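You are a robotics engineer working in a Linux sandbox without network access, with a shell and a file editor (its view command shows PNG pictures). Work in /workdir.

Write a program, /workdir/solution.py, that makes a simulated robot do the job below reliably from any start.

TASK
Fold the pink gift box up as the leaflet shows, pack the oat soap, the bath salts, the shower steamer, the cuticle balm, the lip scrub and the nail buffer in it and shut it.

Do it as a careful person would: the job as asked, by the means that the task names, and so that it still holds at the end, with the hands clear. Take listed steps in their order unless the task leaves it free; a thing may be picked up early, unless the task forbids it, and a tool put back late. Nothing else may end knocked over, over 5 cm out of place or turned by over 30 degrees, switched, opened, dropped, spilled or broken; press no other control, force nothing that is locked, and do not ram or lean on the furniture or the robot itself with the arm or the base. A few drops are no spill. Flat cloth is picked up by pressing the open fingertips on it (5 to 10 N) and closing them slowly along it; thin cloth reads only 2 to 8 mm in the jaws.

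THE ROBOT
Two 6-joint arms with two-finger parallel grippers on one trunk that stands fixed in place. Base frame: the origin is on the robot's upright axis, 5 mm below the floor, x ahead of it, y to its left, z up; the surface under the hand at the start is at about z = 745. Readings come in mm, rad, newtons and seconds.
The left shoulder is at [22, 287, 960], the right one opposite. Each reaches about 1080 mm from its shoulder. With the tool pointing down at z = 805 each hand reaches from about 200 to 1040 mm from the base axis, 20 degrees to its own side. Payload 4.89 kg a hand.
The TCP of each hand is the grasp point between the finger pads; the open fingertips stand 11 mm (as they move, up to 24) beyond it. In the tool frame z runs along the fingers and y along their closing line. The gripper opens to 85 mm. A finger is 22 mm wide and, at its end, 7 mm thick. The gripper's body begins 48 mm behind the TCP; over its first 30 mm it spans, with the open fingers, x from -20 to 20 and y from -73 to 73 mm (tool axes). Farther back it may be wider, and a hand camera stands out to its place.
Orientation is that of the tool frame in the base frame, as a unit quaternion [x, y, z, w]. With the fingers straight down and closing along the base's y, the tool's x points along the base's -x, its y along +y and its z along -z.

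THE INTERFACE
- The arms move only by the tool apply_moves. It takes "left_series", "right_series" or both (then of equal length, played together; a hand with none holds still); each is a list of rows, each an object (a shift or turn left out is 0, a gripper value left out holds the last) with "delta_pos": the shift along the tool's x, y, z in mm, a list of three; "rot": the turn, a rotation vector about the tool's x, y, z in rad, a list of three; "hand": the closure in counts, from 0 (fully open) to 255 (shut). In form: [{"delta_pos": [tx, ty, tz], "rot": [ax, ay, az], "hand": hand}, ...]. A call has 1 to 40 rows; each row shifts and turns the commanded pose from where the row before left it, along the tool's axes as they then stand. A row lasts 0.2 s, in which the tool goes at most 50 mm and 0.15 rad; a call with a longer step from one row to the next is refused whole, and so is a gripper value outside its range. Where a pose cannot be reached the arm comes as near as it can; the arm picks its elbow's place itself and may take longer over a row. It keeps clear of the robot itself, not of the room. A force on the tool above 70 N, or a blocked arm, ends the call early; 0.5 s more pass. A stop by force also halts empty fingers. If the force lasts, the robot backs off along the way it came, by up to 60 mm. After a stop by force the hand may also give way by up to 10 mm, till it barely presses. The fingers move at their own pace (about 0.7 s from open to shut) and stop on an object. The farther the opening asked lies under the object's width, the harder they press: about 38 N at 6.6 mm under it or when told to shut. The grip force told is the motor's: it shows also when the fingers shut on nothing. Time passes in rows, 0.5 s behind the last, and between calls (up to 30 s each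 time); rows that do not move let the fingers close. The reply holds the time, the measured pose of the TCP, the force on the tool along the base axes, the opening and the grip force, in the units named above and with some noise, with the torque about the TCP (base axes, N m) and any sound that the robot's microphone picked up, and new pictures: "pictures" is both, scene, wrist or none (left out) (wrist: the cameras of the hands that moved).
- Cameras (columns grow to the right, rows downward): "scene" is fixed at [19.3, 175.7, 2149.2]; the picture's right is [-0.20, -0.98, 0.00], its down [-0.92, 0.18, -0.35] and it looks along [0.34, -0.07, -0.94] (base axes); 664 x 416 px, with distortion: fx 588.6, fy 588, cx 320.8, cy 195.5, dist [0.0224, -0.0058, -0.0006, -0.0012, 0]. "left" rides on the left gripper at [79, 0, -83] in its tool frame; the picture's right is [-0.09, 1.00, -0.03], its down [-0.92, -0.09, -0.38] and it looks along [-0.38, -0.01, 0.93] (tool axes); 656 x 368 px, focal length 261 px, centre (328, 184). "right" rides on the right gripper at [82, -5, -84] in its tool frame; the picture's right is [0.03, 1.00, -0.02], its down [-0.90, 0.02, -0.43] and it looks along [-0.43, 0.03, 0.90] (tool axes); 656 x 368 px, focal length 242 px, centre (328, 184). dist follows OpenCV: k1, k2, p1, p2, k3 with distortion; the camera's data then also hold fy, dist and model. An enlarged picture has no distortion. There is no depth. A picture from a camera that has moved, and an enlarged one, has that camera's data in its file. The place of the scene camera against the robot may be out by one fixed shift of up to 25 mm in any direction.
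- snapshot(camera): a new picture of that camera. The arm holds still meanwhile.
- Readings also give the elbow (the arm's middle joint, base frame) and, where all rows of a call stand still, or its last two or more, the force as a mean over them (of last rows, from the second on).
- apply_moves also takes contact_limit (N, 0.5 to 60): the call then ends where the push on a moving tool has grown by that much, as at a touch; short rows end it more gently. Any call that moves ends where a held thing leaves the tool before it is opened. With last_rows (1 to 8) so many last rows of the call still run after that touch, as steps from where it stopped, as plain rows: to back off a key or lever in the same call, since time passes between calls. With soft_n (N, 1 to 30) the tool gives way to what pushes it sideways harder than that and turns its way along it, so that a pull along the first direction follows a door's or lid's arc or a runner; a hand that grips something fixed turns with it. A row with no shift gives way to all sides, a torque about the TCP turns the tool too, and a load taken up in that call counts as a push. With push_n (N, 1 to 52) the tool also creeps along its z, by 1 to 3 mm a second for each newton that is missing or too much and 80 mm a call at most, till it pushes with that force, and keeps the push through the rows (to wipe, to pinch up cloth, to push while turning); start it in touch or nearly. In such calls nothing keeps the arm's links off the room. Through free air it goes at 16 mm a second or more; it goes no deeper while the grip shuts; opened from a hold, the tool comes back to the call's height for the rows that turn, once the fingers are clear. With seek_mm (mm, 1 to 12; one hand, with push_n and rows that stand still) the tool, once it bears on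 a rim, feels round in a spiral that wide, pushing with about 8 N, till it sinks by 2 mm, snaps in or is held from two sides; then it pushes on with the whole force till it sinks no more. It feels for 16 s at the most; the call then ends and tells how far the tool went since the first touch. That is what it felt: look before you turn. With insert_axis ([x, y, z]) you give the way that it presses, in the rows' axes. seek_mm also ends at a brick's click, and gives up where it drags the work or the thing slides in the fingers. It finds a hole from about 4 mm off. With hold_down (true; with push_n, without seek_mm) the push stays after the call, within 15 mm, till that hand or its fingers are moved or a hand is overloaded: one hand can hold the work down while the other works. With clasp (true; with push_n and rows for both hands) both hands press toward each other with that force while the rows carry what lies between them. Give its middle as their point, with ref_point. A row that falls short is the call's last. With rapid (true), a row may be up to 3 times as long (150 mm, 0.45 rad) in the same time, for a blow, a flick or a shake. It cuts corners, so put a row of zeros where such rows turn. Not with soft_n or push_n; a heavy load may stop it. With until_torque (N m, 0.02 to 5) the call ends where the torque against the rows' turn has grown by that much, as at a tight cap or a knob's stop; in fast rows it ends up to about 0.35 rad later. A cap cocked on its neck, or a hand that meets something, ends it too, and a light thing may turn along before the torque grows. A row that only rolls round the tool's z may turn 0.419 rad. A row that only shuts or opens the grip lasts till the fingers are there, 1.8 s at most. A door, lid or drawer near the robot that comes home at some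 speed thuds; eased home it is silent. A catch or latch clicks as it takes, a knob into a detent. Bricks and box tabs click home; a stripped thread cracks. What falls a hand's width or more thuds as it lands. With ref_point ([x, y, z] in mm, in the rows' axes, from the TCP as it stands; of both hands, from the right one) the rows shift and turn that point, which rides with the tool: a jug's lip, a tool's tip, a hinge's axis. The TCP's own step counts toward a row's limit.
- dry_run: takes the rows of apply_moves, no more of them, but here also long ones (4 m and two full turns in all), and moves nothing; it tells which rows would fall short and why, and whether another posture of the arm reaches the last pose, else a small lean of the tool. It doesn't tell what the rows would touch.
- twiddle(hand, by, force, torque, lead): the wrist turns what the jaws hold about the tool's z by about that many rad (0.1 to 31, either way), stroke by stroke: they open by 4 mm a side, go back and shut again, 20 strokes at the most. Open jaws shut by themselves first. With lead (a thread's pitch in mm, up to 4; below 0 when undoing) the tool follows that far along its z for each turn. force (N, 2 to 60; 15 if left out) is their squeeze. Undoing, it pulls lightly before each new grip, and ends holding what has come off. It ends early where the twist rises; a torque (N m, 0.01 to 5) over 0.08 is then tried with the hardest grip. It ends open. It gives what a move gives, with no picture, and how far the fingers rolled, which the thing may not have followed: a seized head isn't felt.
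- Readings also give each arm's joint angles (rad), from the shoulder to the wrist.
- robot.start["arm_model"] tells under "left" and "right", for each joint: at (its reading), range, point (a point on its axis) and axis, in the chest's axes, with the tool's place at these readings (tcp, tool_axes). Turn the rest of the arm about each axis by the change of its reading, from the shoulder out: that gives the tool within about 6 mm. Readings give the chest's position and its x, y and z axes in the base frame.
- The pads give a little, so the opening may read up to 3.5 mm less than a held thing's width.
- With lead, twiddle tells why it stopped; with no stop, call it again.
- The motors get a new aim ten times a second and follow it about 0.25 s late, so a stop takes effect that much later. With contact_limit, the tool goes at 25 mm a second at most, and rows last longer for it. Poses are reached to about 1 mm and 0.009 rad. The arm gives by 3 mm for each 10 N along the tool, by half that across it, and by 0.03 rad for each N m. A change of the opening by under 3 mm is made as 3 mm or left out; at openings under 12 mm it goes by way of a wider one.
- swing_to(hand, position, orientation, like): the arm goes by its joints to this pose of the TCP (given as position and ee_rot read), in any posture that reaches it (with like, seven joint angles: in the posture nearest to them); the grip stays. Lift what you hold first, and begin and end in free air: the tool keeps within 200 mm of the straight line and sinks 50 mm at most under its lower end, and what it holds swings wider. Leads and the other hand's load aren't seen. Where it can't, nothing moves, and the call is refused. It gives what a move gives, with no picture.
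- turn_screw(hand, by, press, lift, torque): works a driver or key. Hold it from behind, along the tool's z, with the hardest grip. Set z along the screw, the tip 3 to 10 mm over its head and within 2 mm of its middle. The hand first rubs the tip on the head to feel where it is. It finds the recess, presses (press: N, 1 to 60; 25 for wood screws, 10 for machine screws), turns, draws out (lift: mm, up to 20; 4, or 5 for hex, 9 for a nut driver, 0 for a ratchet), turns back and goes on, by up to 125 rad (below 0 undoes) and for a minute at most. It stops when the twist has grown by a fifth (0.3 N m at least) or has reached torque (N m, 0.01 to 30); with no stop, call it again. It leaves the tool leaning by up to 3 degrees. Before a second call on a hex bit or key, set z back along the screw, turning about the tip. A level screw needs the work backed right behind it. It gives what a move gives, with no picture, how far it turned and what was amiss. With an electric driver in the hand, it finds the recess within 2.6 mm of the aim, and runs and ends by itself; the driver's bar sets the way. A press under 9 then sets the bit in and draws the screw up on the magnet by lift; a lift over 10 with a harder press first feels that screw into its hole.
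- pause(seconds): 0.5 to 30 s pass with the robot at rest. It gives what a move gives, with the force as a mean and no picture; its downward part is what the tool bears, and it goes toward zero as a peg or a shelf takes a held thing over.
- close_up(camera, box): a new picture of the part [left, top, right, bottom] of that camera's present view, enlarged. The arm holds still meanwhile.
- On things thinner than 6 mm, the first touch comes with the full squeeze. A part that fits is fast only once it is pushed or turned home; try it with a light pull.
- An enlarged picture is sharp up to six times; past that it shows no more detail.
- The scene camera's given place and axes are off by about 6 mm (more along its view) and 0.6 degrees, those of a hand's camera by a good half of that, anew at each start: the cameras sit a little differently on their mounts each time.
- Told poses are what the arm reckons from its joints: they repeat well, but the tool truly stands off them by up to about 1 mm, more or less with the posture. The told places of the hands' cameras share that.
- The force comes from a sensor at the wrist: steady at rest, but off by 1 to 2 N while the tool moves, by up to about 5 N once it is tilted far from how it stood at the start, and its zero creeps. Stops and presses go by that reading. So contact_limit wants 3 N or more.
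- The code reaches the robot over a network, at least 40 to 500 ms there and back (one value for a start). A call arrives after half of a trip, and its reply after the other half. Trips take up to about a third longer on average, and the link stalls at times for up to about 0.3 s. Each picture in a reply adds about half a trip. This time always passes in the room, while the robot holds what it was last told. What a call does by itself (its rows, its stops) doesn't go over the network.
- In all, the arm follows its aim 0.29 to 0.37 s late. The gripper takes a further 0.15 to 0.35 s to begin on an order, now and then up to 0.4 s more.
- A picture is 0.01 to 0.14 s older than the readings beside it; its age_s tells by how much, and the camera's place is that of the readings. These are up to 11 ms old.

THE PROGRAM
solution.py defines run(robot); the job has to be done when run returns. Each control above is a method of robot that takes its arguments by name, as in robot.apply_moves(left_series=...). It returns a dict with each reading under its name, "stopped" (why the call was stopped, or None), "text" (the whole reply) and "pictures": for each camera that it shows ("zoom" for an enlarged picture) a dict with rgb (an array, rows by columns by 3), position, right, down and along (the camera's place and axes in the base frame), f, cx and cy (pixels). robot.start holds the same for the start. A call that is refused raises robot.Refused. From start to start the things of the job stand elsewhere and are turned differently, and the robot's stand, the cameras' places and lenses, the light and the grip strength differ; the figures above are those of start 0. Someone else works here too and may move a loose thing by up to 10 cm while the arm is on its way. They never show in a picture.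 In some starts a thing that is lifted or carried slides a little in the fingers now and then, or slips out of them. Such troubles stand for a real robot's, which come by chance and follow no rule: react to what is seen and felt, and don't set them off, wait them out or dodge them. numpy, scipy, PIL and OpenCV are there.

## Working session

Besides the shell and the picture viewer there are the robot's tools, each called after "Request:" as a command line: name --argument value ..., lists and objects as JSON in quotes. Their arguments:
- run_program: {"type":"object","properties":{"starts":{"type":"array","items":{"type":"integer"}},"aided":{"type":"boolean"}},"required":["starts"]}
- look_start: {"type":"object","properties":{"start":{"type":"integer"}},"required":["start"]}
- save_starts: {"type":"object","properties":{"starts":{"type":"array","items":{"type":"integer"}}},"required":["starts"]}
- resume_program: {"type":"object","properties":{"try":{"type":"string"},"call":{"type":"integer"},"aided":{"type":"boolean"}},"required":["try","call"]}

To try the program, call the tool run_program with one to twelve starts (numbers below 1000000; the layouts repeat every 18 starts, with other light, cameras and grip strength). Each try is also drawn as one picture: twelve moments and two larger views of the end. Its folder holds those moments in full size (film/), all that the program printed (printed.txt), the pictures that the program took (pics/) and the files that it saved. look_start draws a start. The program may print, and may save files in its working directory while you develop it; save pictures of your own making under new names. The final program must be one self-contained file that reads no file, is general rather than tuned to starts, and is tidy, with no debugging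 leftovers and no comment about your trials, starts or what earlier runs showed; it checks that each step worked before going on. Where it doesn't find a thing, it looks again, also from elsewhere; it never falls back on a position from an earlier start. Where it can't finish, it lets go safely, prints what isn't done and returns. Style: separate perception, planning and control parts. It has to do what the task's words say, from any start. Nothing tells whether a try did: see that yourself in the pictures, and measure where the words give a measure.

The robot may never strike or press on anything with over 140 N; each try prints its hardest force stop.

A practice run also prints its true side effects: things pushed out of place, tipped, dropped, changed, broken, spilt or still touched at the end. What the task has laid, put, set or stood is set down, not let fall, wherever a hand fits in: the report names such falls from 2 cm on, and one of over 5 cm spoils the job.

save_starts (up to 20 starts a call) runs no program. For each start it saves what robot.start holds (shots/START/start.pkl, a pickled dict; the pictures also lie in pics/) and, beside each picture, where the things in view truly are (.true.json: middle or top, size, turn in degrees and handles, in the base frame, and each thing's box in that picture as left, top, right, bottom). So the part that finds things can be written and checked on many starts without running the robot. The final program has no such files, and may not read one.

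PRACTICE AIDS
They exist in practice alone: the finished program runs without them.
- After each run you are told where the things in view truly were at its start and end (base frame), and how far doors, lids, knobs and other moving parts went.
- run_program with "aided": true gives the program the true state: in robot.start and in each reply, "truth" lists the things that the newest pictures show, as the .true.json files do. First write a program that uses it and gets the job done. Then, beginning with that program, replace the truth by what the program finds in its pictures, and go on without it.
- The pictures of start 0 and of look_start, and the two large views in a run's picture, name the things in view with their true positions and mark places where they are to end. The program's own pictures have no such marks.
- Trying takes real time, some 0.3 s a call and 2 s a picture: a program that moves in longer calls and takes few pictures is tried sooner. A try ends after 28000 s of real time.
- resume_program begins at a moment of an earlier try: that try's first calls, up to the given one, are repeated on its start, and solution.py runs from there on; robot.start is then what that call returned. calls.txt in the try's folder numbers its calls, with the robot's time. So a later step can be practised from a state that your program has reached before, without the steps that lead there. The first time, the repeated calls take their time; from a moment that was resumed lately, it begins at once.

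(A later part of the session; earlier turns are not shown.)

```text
start 105: the program ran to its end; ended at 57 s after 29 calls; force stops 0; side effects: none; picture: runs/064_start105/film.png
truly, at the start (base frame, mm): pink gift box middle [415.0, 150.0, 747.0], turned 15.0 degrees; oat soap middle [365.0, -131.0, 763.0], turned 30.0 degrees; pink gift box inside top [415.0, 151.0, 748.0], turned 15.0 degrees; bath salts middle [387.0, -204.0, 766.0], turned 146.0 degrees; shower steamer middle [450.0, -133.0, 764.0], turned 176.0 degrees; cuticle balm middle [464.0, -191.0, 762.0], turned -80.0 degrees; lip scrub middle [532.0, -134.0, 764.0], turned 115.0 degrees; nail buffer middle [561.0, -228.0, 763.0], turned 122.0 degrees; gift box leaflet middle [776.0, 62.0, 879.0], turned -101.0 degrees; pink gift box right front ear middle [563.0, 70.0, 747.0], turned to -0.0 degrees (shut 90.0, open 0.0); pink gift box right side middle [533.0, 182.0, 747.0], turned to 0.0 degrees (shut 90.0, open 0.0); pink gift box right back ear middle [502.0, 293.0, 747.0], turned to 0.0 degrees (shut 90.0, open 0.0); pink gift box front wall middle [446.0, 38.0, 747.0], turned to -0.0 degrees (shut 90.0, open 0.0); pink gift box wall top middle [453.0, 11.0, 747.0], turned to -0.0 degrees (shut 90.0, open 0.0); pink gift box inner wall middle [461.0, -16.0, 747.0], turned to -0.0 degrees (shut 90.0, open 0.0); coral towel middle [667.0, -417.0, 768.0], its own corners [[619.0, -307.0, 752.0], [587.0, -417.0, 753.0], [575.0, -537.0, 754.0], [652.0, -324.0, 789.0]], 29% lying open
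truly, at the end (base frame, mm): pink gift box middle [415.0, 150.0, 747.0], turned 15.0 degrees; oat soap middle [365.0, -131.0, 763.0], turned 30.0 degrees; pink gift box inside top [415.0, 151.0, 748.0], turned 15.0 degrees; bath salts middle [387.0, -204.0, 766.0], turned 146.0 degrees; shower steamer middle [450.0, -133.0, 764.0], turned 176.0 degrees; cuticle balm middle [464.0, -191.0, 762.0], turned -80.0 degrees; lip scrub middle [532.0, -134.0, 764.0], turned 115.0 degrees; nail buffer middle [561.0, -228.0, 763.0], turned 122.0 degrees; gift board middle [463.0, -174.0, 749.0], turned -93.0 degrees; pink gift box inner wall middle [461.0, -16.0, 747.0], turned to -0.0 degrees (shut 90.0, open 0.0); coral towel middle [667.0, -417.0, 768.0], its own corners [[619.0, -307.0, 752.0], [587.0, -417.0, 753.0], [575.0, -537.0, 754.0], [652.0, -324.0, 789.0]], 29% lying open; pink gift box wall top middle [453.0, 11.0, 747.0], turned to -0.0 degrees (shut 90.0, open 0.0); pink gift box front wall middle [446.0, 38.0, 747.0], turned to -0.0 degrees (shut 90.0, open 0.0); pink gift box right front ear middle [563.0, 70.0, 748.0], turned to -0.0 degrees (shut 90.0, open 0.0); pink gift box left front ear middle [328.0, 5.0, 748.0], turned to -0.0 degrees (shut 90.0, open 0.0); gift box leaflet middle [776.0, 62.0, 879.0], turned -101.0 degrees
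truly, parts that move: pink gift box right front ear turns from 90 (shut) to 0 (open) degrees: -0 at the start, -0 to -0 on the way, -0 at the end; pink gift box right side turns from 90 (shut) to 0 (open) degrees: 0 at the start, 0 to 0 on the way, 0 at the end; pink gift box right back ear turns from 90 (shut) to 0 (open) degrees: 0 at the start, 0 to 0 on the way, 0 at the end; pink gift box front wall turns from 90 (shut) to 0 (open) degrees: -0 at the start, -0 to -0 on the way, -0 at the end; pink gift box wall top turns from 90 (shut) to 0 (open) degrees: -0 at the start, -0 to -0 on the way, -0 at the end; pink gift box inner wall turns from 90 (shut) to 0 (open) degrees: -0 at the start, -0 to -0 on the way, -0 at the end; pink gift box right lid wing turns from 90 (shut) to 0 (open) degrees: 0 at the start, 0 to 0 on the way, 0 at the end; pink gift box back wall turns from 90 (shut) to 0 (open) degrees: -0 at the start, -0 to -0 on the way, 0 at the end
['ValueError: zero-size array to reduction operation minimum which has no identity\n']

start 106: the program ran to its end; ended at 70 s after 37 calls; force stops 0; side effects: none; picture: runs/064_start106/film.png
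truly, at the start (base frame, mm): pink gift box middle [502.0, 180.0, 748.0], turned 8.0 degrees; oat soap middle [427.0, -70.0, 764.0], turned 178.0 degrees; pink gift box inside top [501.0, 181.0, 749.0], turned 8.0 degrees; bath salts middle [422.0, -151.0, 765.0], turned -98.0 degrees; shower steamer middle [503.0, -94.0, 765.0], turned -151.0 degrees; cuticle balm middle [505.0, -161.0, 763.0], turned 67.0 degrees; lip scrub middle [595.0, -70.0, 765.0], turned 154.0 degrees; nail buffer middle [581.0, -181.0, 764.0], turned 97.0 degrees; pink gift box right side middle [622.0, 198.0, 748.0], turned to 0.0 degrees (shut 90.0, open 0.0); pink gift box right back ear middle [605.0, 311.0, 748.0], turned to 0.0 degrees (shut 90.0, open 0.0); pink gift box right front ear middle [639.0, 82.0, 748.0], turned to -0.0 degrees (shut 90.0, open 0.0); pink gift box back wall middle [485.0, 294.0, 748.0], turned to -0.0 degrees (shut 90.0, open 0.0); coral towel middle [694.0, -369.0, 769.0], its own corners [[664.0, -253.0, 753.0], [616.0, -357.0, 754.0], [585.0, -474.0, 755.0], [694.0, -275.0, 790.0]], 29% lying open; gift box leaflet middle [844.0, 54.0, 880.0], turned -95.0 degrees; pink gift box right lid wing middle [579.0, 425.0, 748.0], turned to 0.0 degrees (shut 90.0, open 0.0); pink gift box front wall middle [519.0, 65.0, 748.0], turned to -0.0 degrees (shut 90.0, open 0.0)
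truly, at the end (base frame, mm): pink gift box middle [502.0, 180.0, 748.0], turned 8.0 degrees; oat soap middle [427.0, -70.0, 764.0], turned 178.0 degrees; pink gift box inside top [501.0, 181.0, 749.0], turned 8.0 degrees; bath salts middle [422.0, -151.0, 765.0], turned -98.0 degrees; shower steamer middle [503.0, -94.0, 765.0], turned -151.0 degrees; cuticle balm middle [505.0, -161.0, 763.0], turned 67.0 degrees; lip scrub middle [595.0, -70.0, 765.0], turned 154.0 degrees; nail buffer middle [581.0, -181.0, 764.0], turned 97.0 degrees; gift board middle [501.0, -125.0, 750.0], turned -94.0 degrees; pink gift box inner wall middle [527.0, 10.0, 748.0], turned to 0.0 degrees (shut 90.0, open 0.0); pink gift box wall top middle [523.0, 37.0, 748.0], turned to 0.0 degrees (shut 90.0, open 0.0); pink gift box left front ear middle [398.0, 47.0, 748.0], turned to -0.0 degrees (shut 90.0, open 0.0); pink gift box front wall middle [519.0, 65.0, 748.0], turned to -0.0 degrees (shut 90.0, open 0.0); coral towel middle [694.0, -369.0, 769.0], its own corners [[664.0, -253.0, 753.0], [616.0, -357.0, 754.0], [585.0, -474.0, 755.0], [694.0, -275.0, 790.0]], 29% lying open; pink gift box right front ear middle [639.0, 82.0, 748.0], turned to -0.0 degrees (shut 90.0, open 0.0); pink gift box left side middle [381.0, 162.0, 748.0], turned to -0.0 degrees (shut 90.0, open 0.0)
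truly, parts that move: pink gift box right side turns from 90 (shut) to 0 (open) degrees: 0 at the start, 0 to 0 on the way, 0 at the end; pink gift box right back ear turns from 90 (shut) to 0 (open) degrees: 0 at the start, 0 to 0 on the way, 0 at the end; pink gift box right front ear turns from 90 (shut) to 0 (open) degrees: -0 at the start, -0 to -0 on the way, -0 at the end; pink gift box back wall turns from 90 (shut) to 0 (open) degrees: -0 at the start, -0 to -0 on the way, 0 at the end; pink gift box right lid wing turns from 90 (shut) to 0 (open) degrees: 0 at the start, 0 to 0 on the way, 0 at the end; pink gift box front wall turns from 90 (shut) to 0 (open) degrees: -0 at the start, -0 to -0 on the way, -0 at the end; pink gift box lid flap turns from 90 (shut) to 0 (open) degrees: 0 at the start, 0 to 0 on the way, 0 at the end; pink gift box lid turns from 90 (shut) to 0 (open) degrees: -0 at the start, -0 to -0 on the way, -0 at the end
['ValueError: zero-size array to reduction operation minimum which has no identity\n']

start 107: the program ran to its end; ended at 74 s after 37 calls; force stops 0; side effects: none; picture: runs/064_start107/film.png
truly, at the start (base frame, mm): pink gift box middle [417.0, 233.0, 743.0], turned 14.0 degrees; oat soap middle [382.0, -219.0, 758.0], turned 150.0 degrees; pink gift box inside top [417.0, 234.0, 744.0], turned 14.0 degrees; bath salts middle [448.0, -249.0, 760.0], turned 81.0 degrees; shower steamer middle [380.0, -147.0, 761.0], turned 177.0 degrees; cuticle balm middle [467.0, -158.0, 757.0], turned 18.0 degrees; lip scrub middle [386.0, -27.0, 758.0], turned 63.0 degrees; nail buffer middle [480.0, -57.0, 758.0], turned -176.0 degrees; gift box leaflet middle [752.0, 126.0, 875.0], turned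 -100.0 degrees; pink gift box right front ear middle [563.0, 148.0, 743.0], turned to -0.0 degrees (shut 90.0, open 0.0); coral towel middle [629.0, -348.0, 764.0], its own corners [[593.0, -233.0, 748.0], [550.0, -339.0, 749.0], [526.0, -457.0, 750.0], [624.0, -253.0, 785.0]], 29% lying open; pink gift box right side middle [536.0, 262.0, 743.0], turned to 0.0 degrees (shut 90.0, open 0.0); pink gift box front wall middle [445.0, 121.0, 743.0], turned to -0.0 degrees (shut 90.0, open 0.0); pink gift box wall top middle [451.0, 93.0, 743.0], turned to -0.0 degrees (shut 90.0, open 0.0); pink gift box inner wall middle [458.0, 66.0, 743.0], turned to -0.0 degrees (shut 90.0, open 0.0); pink gift box right back ear middle [509.0, 373.0, 743.0], turned to 0.0 degrees (shut 90.0, open 0.0)
truly, at the end (base frame, mm): pink gift box middle [417.0, 233.0, 743.0], turned 14.0 degrees; oat soap middle [382.0, -219.0, 758.0], turned 150.0 degrees; pink gift box inside top [417.0, 234.0, 744.0], turned 14.0 degrees; bath salts middle [448.0, -249.0, 760.0], turned 81.0 degrees; shower steamer middle [380.0, -147.0, 761.0], turned 177.0 degrees; cuticle balm middle [467.0, -158.0, 757.0], turned 18.0 degrees; lip scrub middle [386.0, -27.0, 758.0], turned 63.0 degrees; nail buffer middle [480.0, -57.0, 758.0], turned -176.0 degrees; coral towel middle [629.0, -348.0, 764.0], its own corners [[593.0, -233.0, 748.0], [550.0, -339.0, 749.0], [526.0, -457.0, 750.0], [624.0, -253.0, 785.0]], 29% lying open; gift board middle [420.0, -143.0, 745.0], turned -5.0 degrees; gift box leaflet middle [752.0, 126.0, 875.0], turned -100.0 degrees; pink gift box inner wall middle [458.0, 66.0, 743.0], turned to 0.0 degrees (shut 90.0, open 0.0); pink gift box wall top middle [451.0, 93.0,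 743.0], turned to 0.0 degrees (shut 90.0, open 0.0); pink gift box right lid wing middle [473.0, 485.0, 743.0], turned to 0.0 degrees (shut 90.0, open 0.0); pink gift box right front ear middle [563.0, 148.0, 743.0], turned to -0.0 degrees (shut 90.0, open 0.0); pink gift box front wall middle [445.0, 121.0, 743.0], turned to -0.0 degrees (shut 90.0, open 0.0)
truly, parts that move: pink gift box right front ear turns from 90 (shut) to 0 (open) degrees: -0 at the start, -0 to -0 on the way, -0 at the end; pink gift box right side turns from 90 (shut) to 0 (open) degrees: 0 at the start, 0 to 0 on the way, 0 at the end; pink gift box front wall turns from 90 (shut) to 0 (open) degrees: -0 at the start, -0 to -0 on the way, -0 at the end; pink gift box wall top turns from 90 (shut) to 0 (open) degrees: -0 at the start, -0 to -0 on the way, 0 at the end; pink gift box inner wall turns from 90 (shut) to 0 (open) degrees: -0 at the start, -0 to -0 on the way, 0 at the end; pink gift box right back ear turns from 90 (shut) to 0 (open) degrees: 0 at the start, 0 to 0 on the way, 0 at the end; pink gift box right lid wing turns from 90 (shut) to 0 (open) degrees: 0 at the start, 0 to 0 on the way, 0 at the end; pink gift box lid turns from 90 (shut) to 0 (open) degrees: -0 at the start, -0 to -0 on the way, -0 at the end
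['ValueError: zero-size array to reduction operation minimum which has no identity\n']

start 108: the program ran to its end; ended at 86 s after 45 calls; force stops 0; side effects: none; picture: runs/064_start108/film.png
truly, at the start (base frame, mm): pink gift box middle [510.0, 239.0, 746.0], turned -16.0 degrees; oat soap middle [367.0, -134.0, 761.0], turned 87.0 degrees; pink gift box inside top [511.0, 240.0, 747.0], turned -16.0 degrees; bath salts middle [354.0, -210.0, 763.0], turned 35.0 degrees; shower steamer middle [461.0, -164.0, 763.0], turned 127.0 degrees; cuticle balm middle [434.0, -243.0, 759.0], turned 178.0 degrees; lip scrub middle [558.0, -169.0, 762.0], turned -105.0 degrees; nail buffer middle [518.0, -228.0, 762.0], turned 142.0 degrees; coral towel middle [668.0, -413.0, 766.0], its own corners [[636.0, -297.0, 751.0], [589.0, -402.0, 751.0], [561.0, -520.0, 752.0], [666.0, -319.0, 787.0]], 29% lying open; pink gift box right side middle [628.0, 206.0, 746.0], turned to 0.0 degrees (shut 90.0, open 0.0); pink gift box right front ear middle [596.0, 94.0, 746.0], turned to -0.0 degrees (shut 90.0, open 0.0); pink gift box right back ear middle [659.0, 316.0, 746.0], turned to 0.0 degrees (shut 90.0, open 0.0); pink gift box front wall middle [479.0, 127.0, 746.0], turned to -0.0 degrees (shut 90.0, open 0.0); gift box leaflet middle [853.0, 51.0, 877.0], turned -107.0 degrees; pink gift box back wall middle [542.0, 350.0, 746.0], turned to -0.0 degrees (shut 90.0, open 0.0); pink gift box wall top middle [471.0, 100.0, 746.0], turned to -0.0 degrees (shut 90.0, open 0.0)
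truly, at the end (base frame, mm): pink gift box middle [510.0, 239.0, 746.0], turned -16.0 degrees; oat soap middle [367.0, -134.0, 761.0], turned 87.0 degrees; pink gift box inside top [511.0, 240.0, 747.0], turned -16.0 degrees; bath salts middle [354.0, -210.0, 763.0], turned 35.0 degrees; shower steamer middle [461.0, -164.0, 763.0], turned 127.0 degrees; cuticle balm middle [434.0, -243.0, 759.0], turned 178.0 degrees; lip scrub middle [558.0, -169.0, 762.0], turned -105.0 degrees; nail buffer middle [518.0, -228.0, 762.0], turned 142.0 degrees; gift board middle [451.0, -192.0, 748.0], turned -95.0 degrees; coral towel middle [668.0, -413.0, 766.0], its own corners [[636.0, -297.0, 751.0], [589.0, -402.0, 751.0], [561.0, -520.0, 752.0], [666.0, -319.0, 787.0]], 29% lying open; pink gift box inner wall middle [463.0, 73.0, 746.0], turned to 0.0 degrees (shut 90.0, open 0.0); pink gift box left lid wing middle [464.0, 492.0, 746.0], turned to 0.0 degrees (shut 90.0, open 0.0); pink gift box lid middle [572.0, 458.0, 746.0], turned to -0.0 degrees (shut 90.0, open 0.0); pink gift box wall top middle [471.0, 100.0, 746.0], turned to 0.0 degrees (shut 90.0, open 0.0); pink gift box left back ear middle [424.0, 383.0, 746.0], turned to 0.0 degrees (shut 90.0, open 0.0); pink gift box lid flap middle [602.0, 562.0, 746.0], turned to 0.0 degrees (shut 90.0, open 0.0)
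truly, parts that move: pink gift box right side turns from 90 (shut) to 0 (open) degrees: 0 at the start, 0 to 0 on the way, 0 at the end; pink gift box right front ear turns from 90 (shut) to 0 (open) degrees: -0 at the start, -0 to -0 on the way, -0 at the end; pink gift box right back ear turns from 90 (shut) to 0 (open) degrees: 0 at the start, 0 to 0 on the way, 0 at the end; pink gift box front wall turns from 90 (shut) to 0 (open) degrees: -0 at the start, -0 to -0 on the way, -0 at the end; pink gift box back wall turns from 90 (shut) to 0 (open) degrees: -0 at the start, -0 to -0 on the way, 0 at the end; pink gift box wall top turns from 90 (shut) to 0 (open) degrees: -0 at the start, -0 to -0 on the way, 0 at the end; pink gift box left lid wing turns from 90 (shut) to 0 (open) degrees: 0 at the start, 0 to 0 on the way, 0 at the end; pink gift box lid turns from 90 (shut) to 0 (open) degrees: 0 at the start, 0 to 0 on the way, -0 at the end
['ValueError: zero-size array to reduction operation minimum which has no identity\n']

start 109: the program ran to its end; ended at 59 s after 29 calls; force stops 0; side effects: none; picture: runs/064_start109/film.png
truly, at the start (base frame, mm): pink gift box middle [692.0, 199.0, 736.0], turned -7.0 degrees; oat soap middle [623.0, -135.0, 751.0], turned 80.0 degrees; pink gift box inside top [692.0, 200.0, 737.0], turned -7.0 degrees; bath salts middle [647.0, -204.0, 754.0], turned -177.0 degrees; shower steamer middle [705.0, -84.0, 752.0], turned -160.0 degrees; cuticle balm middle [739.0, -185.0, 750.0], turned 61.0 degrees; lip scrub middle [792.0, -96.0, 751.0], turned -150.0 degrees; nail buffer middle [813.0, -146.0, 751.0], turned 98.0 degrees; pink gift box back wall middle [707.0, 313.0, 736.0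], turned to -0.0 degrees (shut 90.0, open 0.0); pink gift box left side middle [571.0, 214.0, 736.0], turned to 0.0 degrees (shut 90.0, open 0.0); pink gift box front wall middle [677.0, 84.0, 736.0], turned to -0.0 degrees (shut 90.0, open 0.0); pink gift box right side middle [813.0, 183.0, 736.0], turned to 0.0 degrees (shut 90.0, open 0.0); pink gift box wall top middle [674.0, 56.0, 736.0], turned to -0.0 degrees (shut 90.0, open 0.0); pink gift box left back ear middle [586.0, 328.0, 736.0], turned to 0.0 degrees (shut 90.0, open 0.0); pink gift box right back ear middle [828.0, 297.0, 736.0], turned to 0.0 degrees (shut 90.0, open 0.0); pink gift box left front ear middle [557.0, 99.0, 736.0], turned to -0.0 degrees (shut 90.0, open 0.0)
truly, at the end (base frame, mm): pink gift box middle [692.0, 199.0, 736.0], turned -7.0 degrees; oat soap middle [623.0, -135.0, 751.0], turned 80.0 degrees; pink gift box inside top [692.0, 200.0, 737.0], turned -7.0 degrees; bath salts middle [647.0, -204.0, 754.0], turned -177.0 degrees; shower steamer middle [705.0, -84.0, 752.0], turned -160.0 degrees; cuticle balm middle [739.0, -185.0, 750.0], turned 61.0 degrees; lip scrub middle [792.0, -96.0, 751.0], turned -150.0 degrees; nail buffer middle [813.0, -146.0, 751.0], turned 98.0 degrees; gift board middle [724.0, -138.0, 738.0], turned -76.0 degrees; coral towel middle [925.0, -395.0, 756.0], its own corners [[873.0, -286.0, 741.0], [846.0, -397.0, 741.0], [838.0, -518.0, 742.0], [907.0, -302.0, 777.0]], 29% lying open; pink gift box inner wall middle [670.0, 28.0, 736.0], turned to 0.0 degrees (shut 90.0, open 0.0); pink gift box right front ear middle [798.0, 68.0, 736.0], turned to -0.0 degrees (shut 90.0, open 0.0); pink gift box wall top middle [674.0, 56.0, 736.0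], turned to 0.0 degrees (shut 90.0, open 0.0); gift box leaflet middle [987.0, 84.0, 868.0], turned -90.0 degrees; pink gift box front wall middle [677.0, 84.0, 736.0], turned to -0.0 degrees (shut 90.0, open 0.0); pink gift box left lid wing middle [610.0, 443.0, 736.0], turned to 0.0 degrees (shut 90.0, open 0.0)
truly, parts that move: pink gift box back wall turns from 90 (shut) to 0 (open) degrees: -0 at the start, -0 to -0 on the way, -0 at the end; pink gift box left side turns from 90 (shut) to 0 (open) degrees: 0 at the start, 0 to 0 on the way, 0 at the end; pink gift box front wall turns from 90 (shut) to 0 (open) degrees: -0 at the start, -0 to -0 on the way, -0 at the end; pink gift box right side turns from 90 (shut) to 0 (open) degrees: 0 at the start, 0 to 0 on the way, 0 at the end; pink gift box wall top turns from 90 (shut) to 0 (open) degrees: -0 at the start, -0 to -0 on the way, 0 at the end; pink gift box left back ear turns from 90 (shut) to 0 (open) degrees: 0 at the start, 0 to 0 on the way, 0 at the end; pink gift box right back ear turns from 90 (shut) to 0 (open) degrees: 0 at the start, 0 to 0 on the way, 0 at the end; pink gift box left front ear turns from 90 (shut) to 0 (open) degrees: -0 at the start, -0 to -0 on the way, -0 at the end
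['ValueError: zero-size array to reduction operation minimum which has no identity\n']

start 111: the program ran to its end; ended at 67 s after 37 calls; force stops 0; side effects: none; picture: runs/064_start111/film.png
truly, at the start (base frame, mm): pink gift box middle [603.0, 241.0, 743.0], turned 18.0 degrees; oat soap middle [463.0, -218.0, 759.0], turned 126.0 degrees; pink gift box inside top [602.0, 242.0, 744.0], turned 18.0 degrees; bath salts middle [535.0, -243.0, 761.0], turned 15.0 degrees; shower steamer middle [510.0, -69.0, 759.0], turned -5.0 degrees; cuticle balm middle [500.0, -130.0, 757.0], turned -11.0 degrees; lip scrub middle [578.0, -150.0, 760.0], turned 147.0 degrees; nail buffer middle [575.0, -78.0, 758.0], turned 133.0 degrees; pink gift box front wall middle [638.0, 131.0, 743.0], turned to -0.0 degrees (shut 90.0, open 0.0); pink gift box wall top middle [647.0, 104.0, 743.0], turned to -0.0 degrees (shut 90.0, open 0.0); pink gift box left side middle [487.0, 203.0, 743.0], turned to 0.0 degrees (shut 90.0, open 0.0); pink gift box right side middle [719.0, 278.0, 743.0], turned to 0.0 degrees (shut 90.0, open 0.0); pink gift box inner wall middle [656.0, 77.0, 743.0], turned to -0.0 degrees (shut 90.0, open 0.0); pink gift box left front ear middle [523.0, 92.0, 743.0], turned to -0.0 degrees (shut 90.0, open 0.0); pink gift box right front ear middle [755.0, 167.0, 743.0], turned to -0.0 degrees (shut 90.0, open 0.0); coral towel middle [746.0, -319.0, 764.0], its own corners [[715.0, -203.0, 748.0], [667.0, -307.0, 749.0], [638.0, -424.0, 750.0], [745.0, -224.0, 785.0]], 29% lying open
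truly, at the end (base frame, mm): pink gift box middle [603.0, 241.0, 743.0], turned 18.0 degrees; oat soap middle [463.0, -218.0, 759.0], turned 126.0 degrees; pink gift box inside top [602.0, 242.0, 744.0], turned 18.0 degrees; bath salts middle [535.0, -243.0, 761.0], turned 15.0 degrees; shower steamer middle [510.0, -69.0, 759.0], turned -5.0 degrees; cuticle balm middle [500.0, -130.0, 757.0], turned -11.0 degrees; lip scrub middle [578.0, -150.0, 760.0], turned 147.0 degrees; nail buffer middle [575.0, -78.0, 758.0], turned 133.0 degrees; gift board middle [520.0, -150.0, 745.0], turned -17.0 degrees; coral towel middle [746.0, -319.0, 764.0], its own corners [[715.0, -203.0, 748.0], [667.0, -307.0, 749.0], [638.0, -424.0, 750.0], [745.0, -224.0, 785.0]], 29% lying open; pink gift box inner wall middle [656.0, 77.0, 743.0], turned to 0.0 degrees (shut 90.0, open 0.0); pink gift box left front ear middle [523.0, 92.0, 743.0], turned to -0.0 degrees (shut 90.0, open 0.0); pink gift box wall top middle [647.0, 104.0, 743.0], turned to 0.0 degrees (shut 90.0, open 0.0); pink gift box front wall middle [638.0, 131.0, 743.0], turned to -0.0 degrees (shut 90.0, open 0.0); pink gift box lid middle [533.0, 457.0, 743.0], turned to -0.0 degrees (shut 90.0, open 0.0); pink gift box lid flap middle [499.0, 560.0, 743.0], turned to 0.0 degrees (shut 90.0, open 0.0)
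truly, parts that move: pink gift box front wall turns from 90 (shut) to 0 (open) degrees: -0 at the start, -0 to -0 on the way, -0 at the end; pink gift box wall top turns from 90 (shut) to 0 (open) degrees: -0 at the start, -0 to -0 on the way, 0 at the end; pink gift box left side turns from 90 (shut) to 0 (open) degrees: 0 at the start, 0 to 0 on the way, 0 at the end; pink gift box right side turns from 90 (shut) to 0 (open) degrees: 0 at the start, 0 to 0 on the way, 0 at the end; pink gift box inner wall turns from 90 (shut) to 0 (open) degrees: -0 at the start, -0 to -0 on the way, 0 at the end; pink gift box left front ear turns from 90 (shut) to 0 (open) degrees: -0 at the start, -0 to -0 on the way, -0 at the end; pink gift box right front ear turns from 90 (shut) to 0 (open) degrees: -0 at the start, -0 to -0 on the way, -0 at the end; pink gift box lid turns from 90 (shut) to 0 (open) degrees: 0 at the start, 0 to 0 on the way, -0 at the end
['ValueError: zero-size array to reduction operation minimum which has no identity\n']

start 112: the program ran to its end; ended at 69 s after 37 calls; force stops 0; side effects: none; picture: runs/064_start112/film.png
truly, at the start (base frame, mm): pink gift box middle [460.0, 163.0, 739.0], turned 20.0 degrees; oat soap middle [542.0, -216.0, 755.0], turned -49.0 degrees; pink gift box inside top [460.0, 165.0, 740.0], turned 20.0 degrees; bath salts middle [522.0, -155.0, 757.0], turned -39.0 degrees; shower steamer middle [463.0, -196.0, 756.0], turned 122.0 degrees; cuticle balm middle [366.0, -223.0, 753.0], turned -153.0 degrees; lip scrub middle [439.0, -144.0, 754.0], turned -137.0 degrees; nail buffer middle [366.0, -156.0, 755.0], turned 58.0 degrees; gift box leaflet middle [741.0, 109.0, 871.0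], turned -84.0 degrees; pink gift box right front ear middle [614.0, 95.0, 739.0], turned to -0.0 degrees (shut 90.0, open 0.0); pink gift box right side middle [575.0, 205.0, 739.0], turned to 0.0 degrees (shut 90.0, open 0.0); pink gift box front wall middle [499.0, 54.0, 739.0], turned to -0.0 degrees (shut 90.0, open 0.0); pink gift box wall top middle [509.0, 28.0, 739.0], turned to -0.0 degrees (shut 90.0, open 0.0); pink gift box inner wall middle [518.0, 2.0, 739.0], turned to -0.0 degrees (shut 90.0, open 0.0); pink gift box right back ear middle [536.0, 313.0, 739.0], turned to 0.0 degrees (shut 90.0, open 0.0); coral towel middle [645.0, -418.0, 760.0], its own corners [[604.0, -305.0, 744.0], [566.0, -413.0, 744.0], [547.0, -532.0, 745.0], [636.0, -324.0, 781.0]], 29% lying open
truly, at the end (base frame, mm): pink gift box middle [460.0, 163.0, 739.0], turned 20.0 degrees; oat soap middle [542.0, -216.0, 755.0], turned -49.0 degrees; pink gift box inside top [460.0, 165.0, 740.0], turned 20.0 degrees; bath salts middle [522.0, -155.0, 757.0], turned -39.0 degrees; shower steamer middle [463.0, -196.0, 756.0], turned 122.0 degrees; cuticle balm middle [366.0, -223.0, 753.0], turned -153.0 degrees; lip scrub middle [439.0, -144.0, 754.0], turned -137.0 degrees; nail buffer middle [366.0, -156.0, 755.0], turned 58.0 degrees; gift board middle [461.0, -186.0, 741.0], turned 101.0 degrees; coral towel middle [645.0, -418.0, 760.0], its own corners [[604.0, -305.0, 744.0], [566.0, -413.0, 744.0], [547.0, -532.0, 745.0], [636.0, -324.0, 781.0]], 29% lying open; pink gift box inner wall middle [518.0, 2.0, 739.0], turned to -0.0 degrees (shut 90.0, open 0.0); pink gift box wall top middle [509.0, 28.0, 739.0], turned to -0.0 degrees (shut 90.0, open 0.0); pink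 gift box left front ear middle [385.0, 13.0, 739.0], turned to 0.0 degrees (shut 90.0, open 0.0); pink gift box front wall middle [499.0, 54.0, 739.0], turned to 0.0 degrees (shut 90.0, open 0.0); pink gift box right front ear middle [614.0, 95.0, 739.0], turned to 0.0 degrees (shut 90.0, open 0.0); pink gift box right lid wing middle [488.0, 420.0, 739.0], turned to 0.0 degrees (shut 90.0, open 0.0)
truly, parts that move: pink gift box right front ear turns from 90 (shut) to 0 (open) degrees: -0 at the start, -0 to -0 on the way, 0 at the end; pink gift box right side turns from 90 (shut) to 0 (open) degrees: 0 at the start, 0 to 0 on the way, 0 at the end; pink gift box front wall turns from 90 (shut) to 0 (open) degrees: -0 at the start, -0 to -0 on the way, 0 at the end; pink gift box wall top turns from 90 (shut) to 0 (open) degrees: -0 at the start, -0 to -0 on the way, -0 at the end; pink gift box inner wall turns from 90 (shut) to 0 (open) degrees: -0 at the start, -0 to -0 on the way, -0 at the end; pink gift box right back ear turns from 90 (shut) to 0 (open) degrees: 0 at the start, 0 to 0 on the way, 0 at the end; pink gift box right lid wing turns from 90 (shut) to 0 (open) degrees: 0 at the start, 0 to 0 on the way, 0 at the end; pink gift box back wall turns from 90 (shut) to 0 (open) degrees: -0 at the start, -0 to -0 on the way, -0 at the end
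['ValueError: zero-size array to reduction operation minimum which has no identity\n']
```

```bash
cd /workdir && wc -l src/*.py && cat src/a_model.py
```

```text
  263 src/a_model.py
  296 src/b_perception.py
  176 src/c_motions.py
  357 src/d_planning.py
  316 src/e_control.py
  335 src/f_job.py
   86 src/z_dev.py
 1829 total
"""Fold a gift box from its flat blank, pack six things in it and shut it.

The parts: geometry (frames, the box, the things), perception (hand cameras),
planning (reach, clearance, which hand does what), control (moves, touch) and the job.
Lengths are in mm, angles in degrees, forces in newtons.

The box's frame has its origin on the table under the middle of the floor, y toward
the lid and x toward the side wall that is farther from the robot.
"""
import itertools
import re
from functools import partial
from typing import NamedTuple, Optional

import cv2
import numpy as np
from scipy.optimize import least_squares
from scipy.spatial.transform import Rotation


# ======================================================================== geometry

HANDS = ("left", "right")
OTHER = {"left": "right", "right": "left"}
DOWN = np.diag([-1.0, 1.0, -1.0])
TIP = 24.0              # the shut fingertips, beyond the TCP
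FINGER = 11.0           # half a finger's width
OPEN = 85.0


class Failure(Exception):
    """A step of the job could not be done."""


def vec(*values):
    return np.array(values, float)


def sin(angle):
    return np.sin(np.radians(angle))


def cos(angle):
    return np.cos(np.radians(angle))


def wrap(angle, period=360.0):
    return (angle + period / 2) % period - period / 2


def bearing(v):
    return np.degrees(np.arctan2(v[..., 1], v[..., 0]))


def turn(axis, angle=1.0):
    return cv2.Rodrigues(np.radians(np.asarray(axis, float) * angle))[0]


def rx(angle):
    return turn((1, 0, 0), angle)


def ry(angle):
    return turn((0, 1, 0), angle)


def rz(angle):
    return turn((0, 0, 1), angle)


def lean(toward, angle):
    """The turn that leans an upright hand's wrist toward that bearing."""
    return turn((-sin(toward), cos(toward), 0), angle)


def tip_reach(gap):
    """How far the fingertips stand beyond the TCP at that opening."""
    return TIP - 13 * (gap / OPEN) ** 2.5


class Pose(NamedTuple):
    """Place and axes of a TCP, and the opening to ask for on the way there."""
    p: np.ndarray
    R: np.ndarray
    gap: Optional[float] = None

    def point(self, at=(0, 0, TIP)):
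        return self.p + self.R @ at

    def shifted(self, by):
        return self._replace(p=self.p + by)

    def raised(self, by):
        return self.shifted(vec(0, 0, by))

    def opened(self, gap):
        return self._replace(gap=gap)


def tool(point, rotation, at=(0, 0, TIP), gap=None):
    """The pose, turned so from straight down, that puts the tool's point `at` on `point`."""
    R = rotation @ DOWN
    return Pose(np.asarray(point, float) - R @ at, R, gap)


CARD = 1.5
HALF_X, HALF_Y, HEIGHT = 95.7, 89.7, 52.3       # the tray, from crease to crease
RIM = HEIGHT + CARD                             # the top of the doubled front wall
LID_X, LID_START, LID_END = 92.3, 141.3, 313.5
FLAP = 44.6                                     # the depth of the lid's wings and tuck flap
OVERFOLD = 157.0                                # a crease folded so far, and held, springs back to square
SPLAY = -26.0                                   # overfolding a side wall bends its ears outward
SIDES = {"near": -1, "far": 1}
ENDS = {"front": -1, "back": 1}


class Panel(NamedTuple):
    """A piece of the flat blank, with a point of its crease and the way out from there."""
    parent: Optional[str]
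    crease: tuple
    outward: tuple
    outline: list


def _blank():
    def band(x, y0, y1, x1=None):
        return [(-x, y0), (x, y0), (x1 or x, y1), (-(x1 or x), y1)]

    panels = {
        "floor": Panel(None, (0, HALF_Y), (0, -1), band(HALF_X, -HALF_Y, HALF_Y)),
        "front wall": Panel("floor", (0, -HALF_Y), (0, -1), band(97, -HALF_Y, -141.5)),
        "wall top": Panel("front wall", (0, -141.5), (0, -1), band(94, -141.5, -146.8)),
        "inner wall": Panel("wall top", (0, -146.8), (0, -1), band(94, -146.8, -196.8, 91.5)),
        "back wall": Panel(None, (0, HALF_Y), (0, 1), band(96, HALF_Y, LID_START)),
        "lid": Panel("back wall", (0, LID_START), (0, 1), band(LID_X, LID_START, LID_END)),
        "tuck flap": Panel("lid", (0, LID_END), (0, 1), band(89, LID_END, LID_END + FLAP, 77.5)),
    }
    wall = [(HALF_X, -87), (148, -87), (148, 87), (HALF_X, 87)]
    ear = [(98, 87), (147, 87), (147, 127), (137, 146), (98, 146)]
    wing = [(LID_X, 148), (109, 156), (123, 168), (132, 182), (137, 199), (137, 294), (LID_X, 310)]
    for side, sx in SIDES.items():
        panels[f"{side} wall"] = Panel("floor", (sx * HALF_X, 0), (sx, 0), [(sx * x, y) for x, y in wall])
        panels[f"{side} wing"] = Panel("lid", (sx * LID_X, 250), (sx, 0), [(sx * x, y) for x, y in wing])
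        for end, sy in ENDS.items():
            panels[f"{side} {end} ear"] = Panel(f"{side} wall", (sx * HALF_X, sy * 87), (0, sy),
                                                [(sx * x, sy * y) for x, y in ear])
    return panels


def _along_outline(outline, step):
    """Points on a closed outline, and the outline's direction at each."""
    points, directions = [], []
    for a, b in zip(np.array(outline, float), np.roll(outline, -1, axis=0)):
        length = np.linalg.norm(b - a)
        count = max(1, round(length / step))
        points += [a + (b - a) * (i + 0.5) / count for i in range(count)]
        directions += [(b - a) / length] * count
    return np.array(points), np.array(directions)


PANELS = _blank()
EDGES = {name: _along_outline(panel.outline, 6) for name, panel in PANELS.items()}
PLACE = ("x", "y", "yaw")


class Box(dict):
    """The box's state: its place (x, y, z, yaw) and how far each panel is folded."""

    @classmethod
    def flat(cls, x, y, z, yaw):
        return cls(dict.fromkeys(PANELS, 0.0), x=x, y=y, z=z, yaw=yaw)

    def but(self, changes):
        return Box({**self, **dict(changes)})

    @property
    def origin(self):
        return vec(self["x"], self["y"], self["z"])

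    @property
    def axes(self):
        return rz(self["yaw"])

    def point(self, local):
        return self.origin + np.asarray(local, float) @ self.axes.T

    def local(self, point):
        return (point - self.origin) @ self.axes

    def pose(self, local):
        return Pose(self.point(local.p), self.axes @ local.R, local.gap)

    def frames(self):
        """For each panel (R, t): its flat point q lies at R q + t, in the middle of the card."""
        frames = {None: (self.axes, self.point((0, 0, CARD / 2)))}
        for name, panel in PANELS.items():
            R, t = frames[panel.parent]
            fold = turn((panel.outward[1], -panel.outward[0], 0), self[name])
            crease = vec(*panel.crease, 0)
            frames[name] = (R @ fold, t + R @ (crease - fold @ crease))
        del frames[None]
        return frames

    def faces(self):
        """The corners of each panel."""
        return [np.array(PANELS[name].outline) @ R[:, :2].T + t for name, (R, t) in self.frames().items()]

    def bounds(self):
        corners = np.vstack(self.faces())
        return corners.min(axis=0), corners.max(axis=0)

    def edges(self):
        """Points on the edges of the panels' inner faces, and the edges' directions."""
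        frames = self.frames().items()
        return (np.vstack([EDGES[name][0] @ R[:, :2].T + t + R[:, 2] * CARD / 2 for name, (R, t) in frames]),
                np.vstack([EDGES[name][1] @ R[:, :2].T for name, (R, _) in frames]))


class Kind(NamedTuple):
    """A thing's usual size, and its colour against the table as (log red/green, log blue/green)."""
    width: float
    length: float
    height: float
    round: bool
    colour: tuple


KINDS = {
    "oat soap": Kind(38, 54, 22, False, (0.05, -0.16)),
    "bath salts": Kind(36, 50, 25, False, (-0.36, 0.38)),
    "shower steamer": Kind(36, 36, 24, False, (-0.42, -0.22)),
    "cuticle balm": Kind(38, 38, 19, True, (0.08, -0.6)),
    "lip scrub": Kind(40, 40, 22, True, (0.8, 0.14)),
    "nail buffer": Kind(24, 60, 22, False, (-0.7, 0.18)),
}
BOARD = 6.0                                     # the thickness of the board under the things


class Thing(NamedTuple):
    """A thing as seen: the middle of its top, and the bearing of its long side."""
    name: str
    top: np.ndarray
    yaw: float
    scale: float
    score: float

    @property
    def kind(self):
        return KINDS[self.name]

    def rim(self):
        """Points round the top in four runs, and the outward direction at each."""
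        if self.kind.round:
            angles = np.arange(0, 360, 360 / 32)
            normals = np.column_stack([cos(angles), sin(angles), 0 * angles])
            points = normals
        else:
            normals = np.repeat([(1, 0, 0), (0, 1, 0), (-1, 0, 0), (0, -1, 0)], 8, axis=0)
            points = normals + normals[:, [1, 0, 2]] * np.tile(np.linspace(-0.85, 0.85, 8), 4)[:, None]
        half, axes = vec(self.kind.length, self.kind.width, 0) * self.scale / 2, rz(self.yaw)
        return self.top + points * half @ axes.T, normals @ axes.T
```

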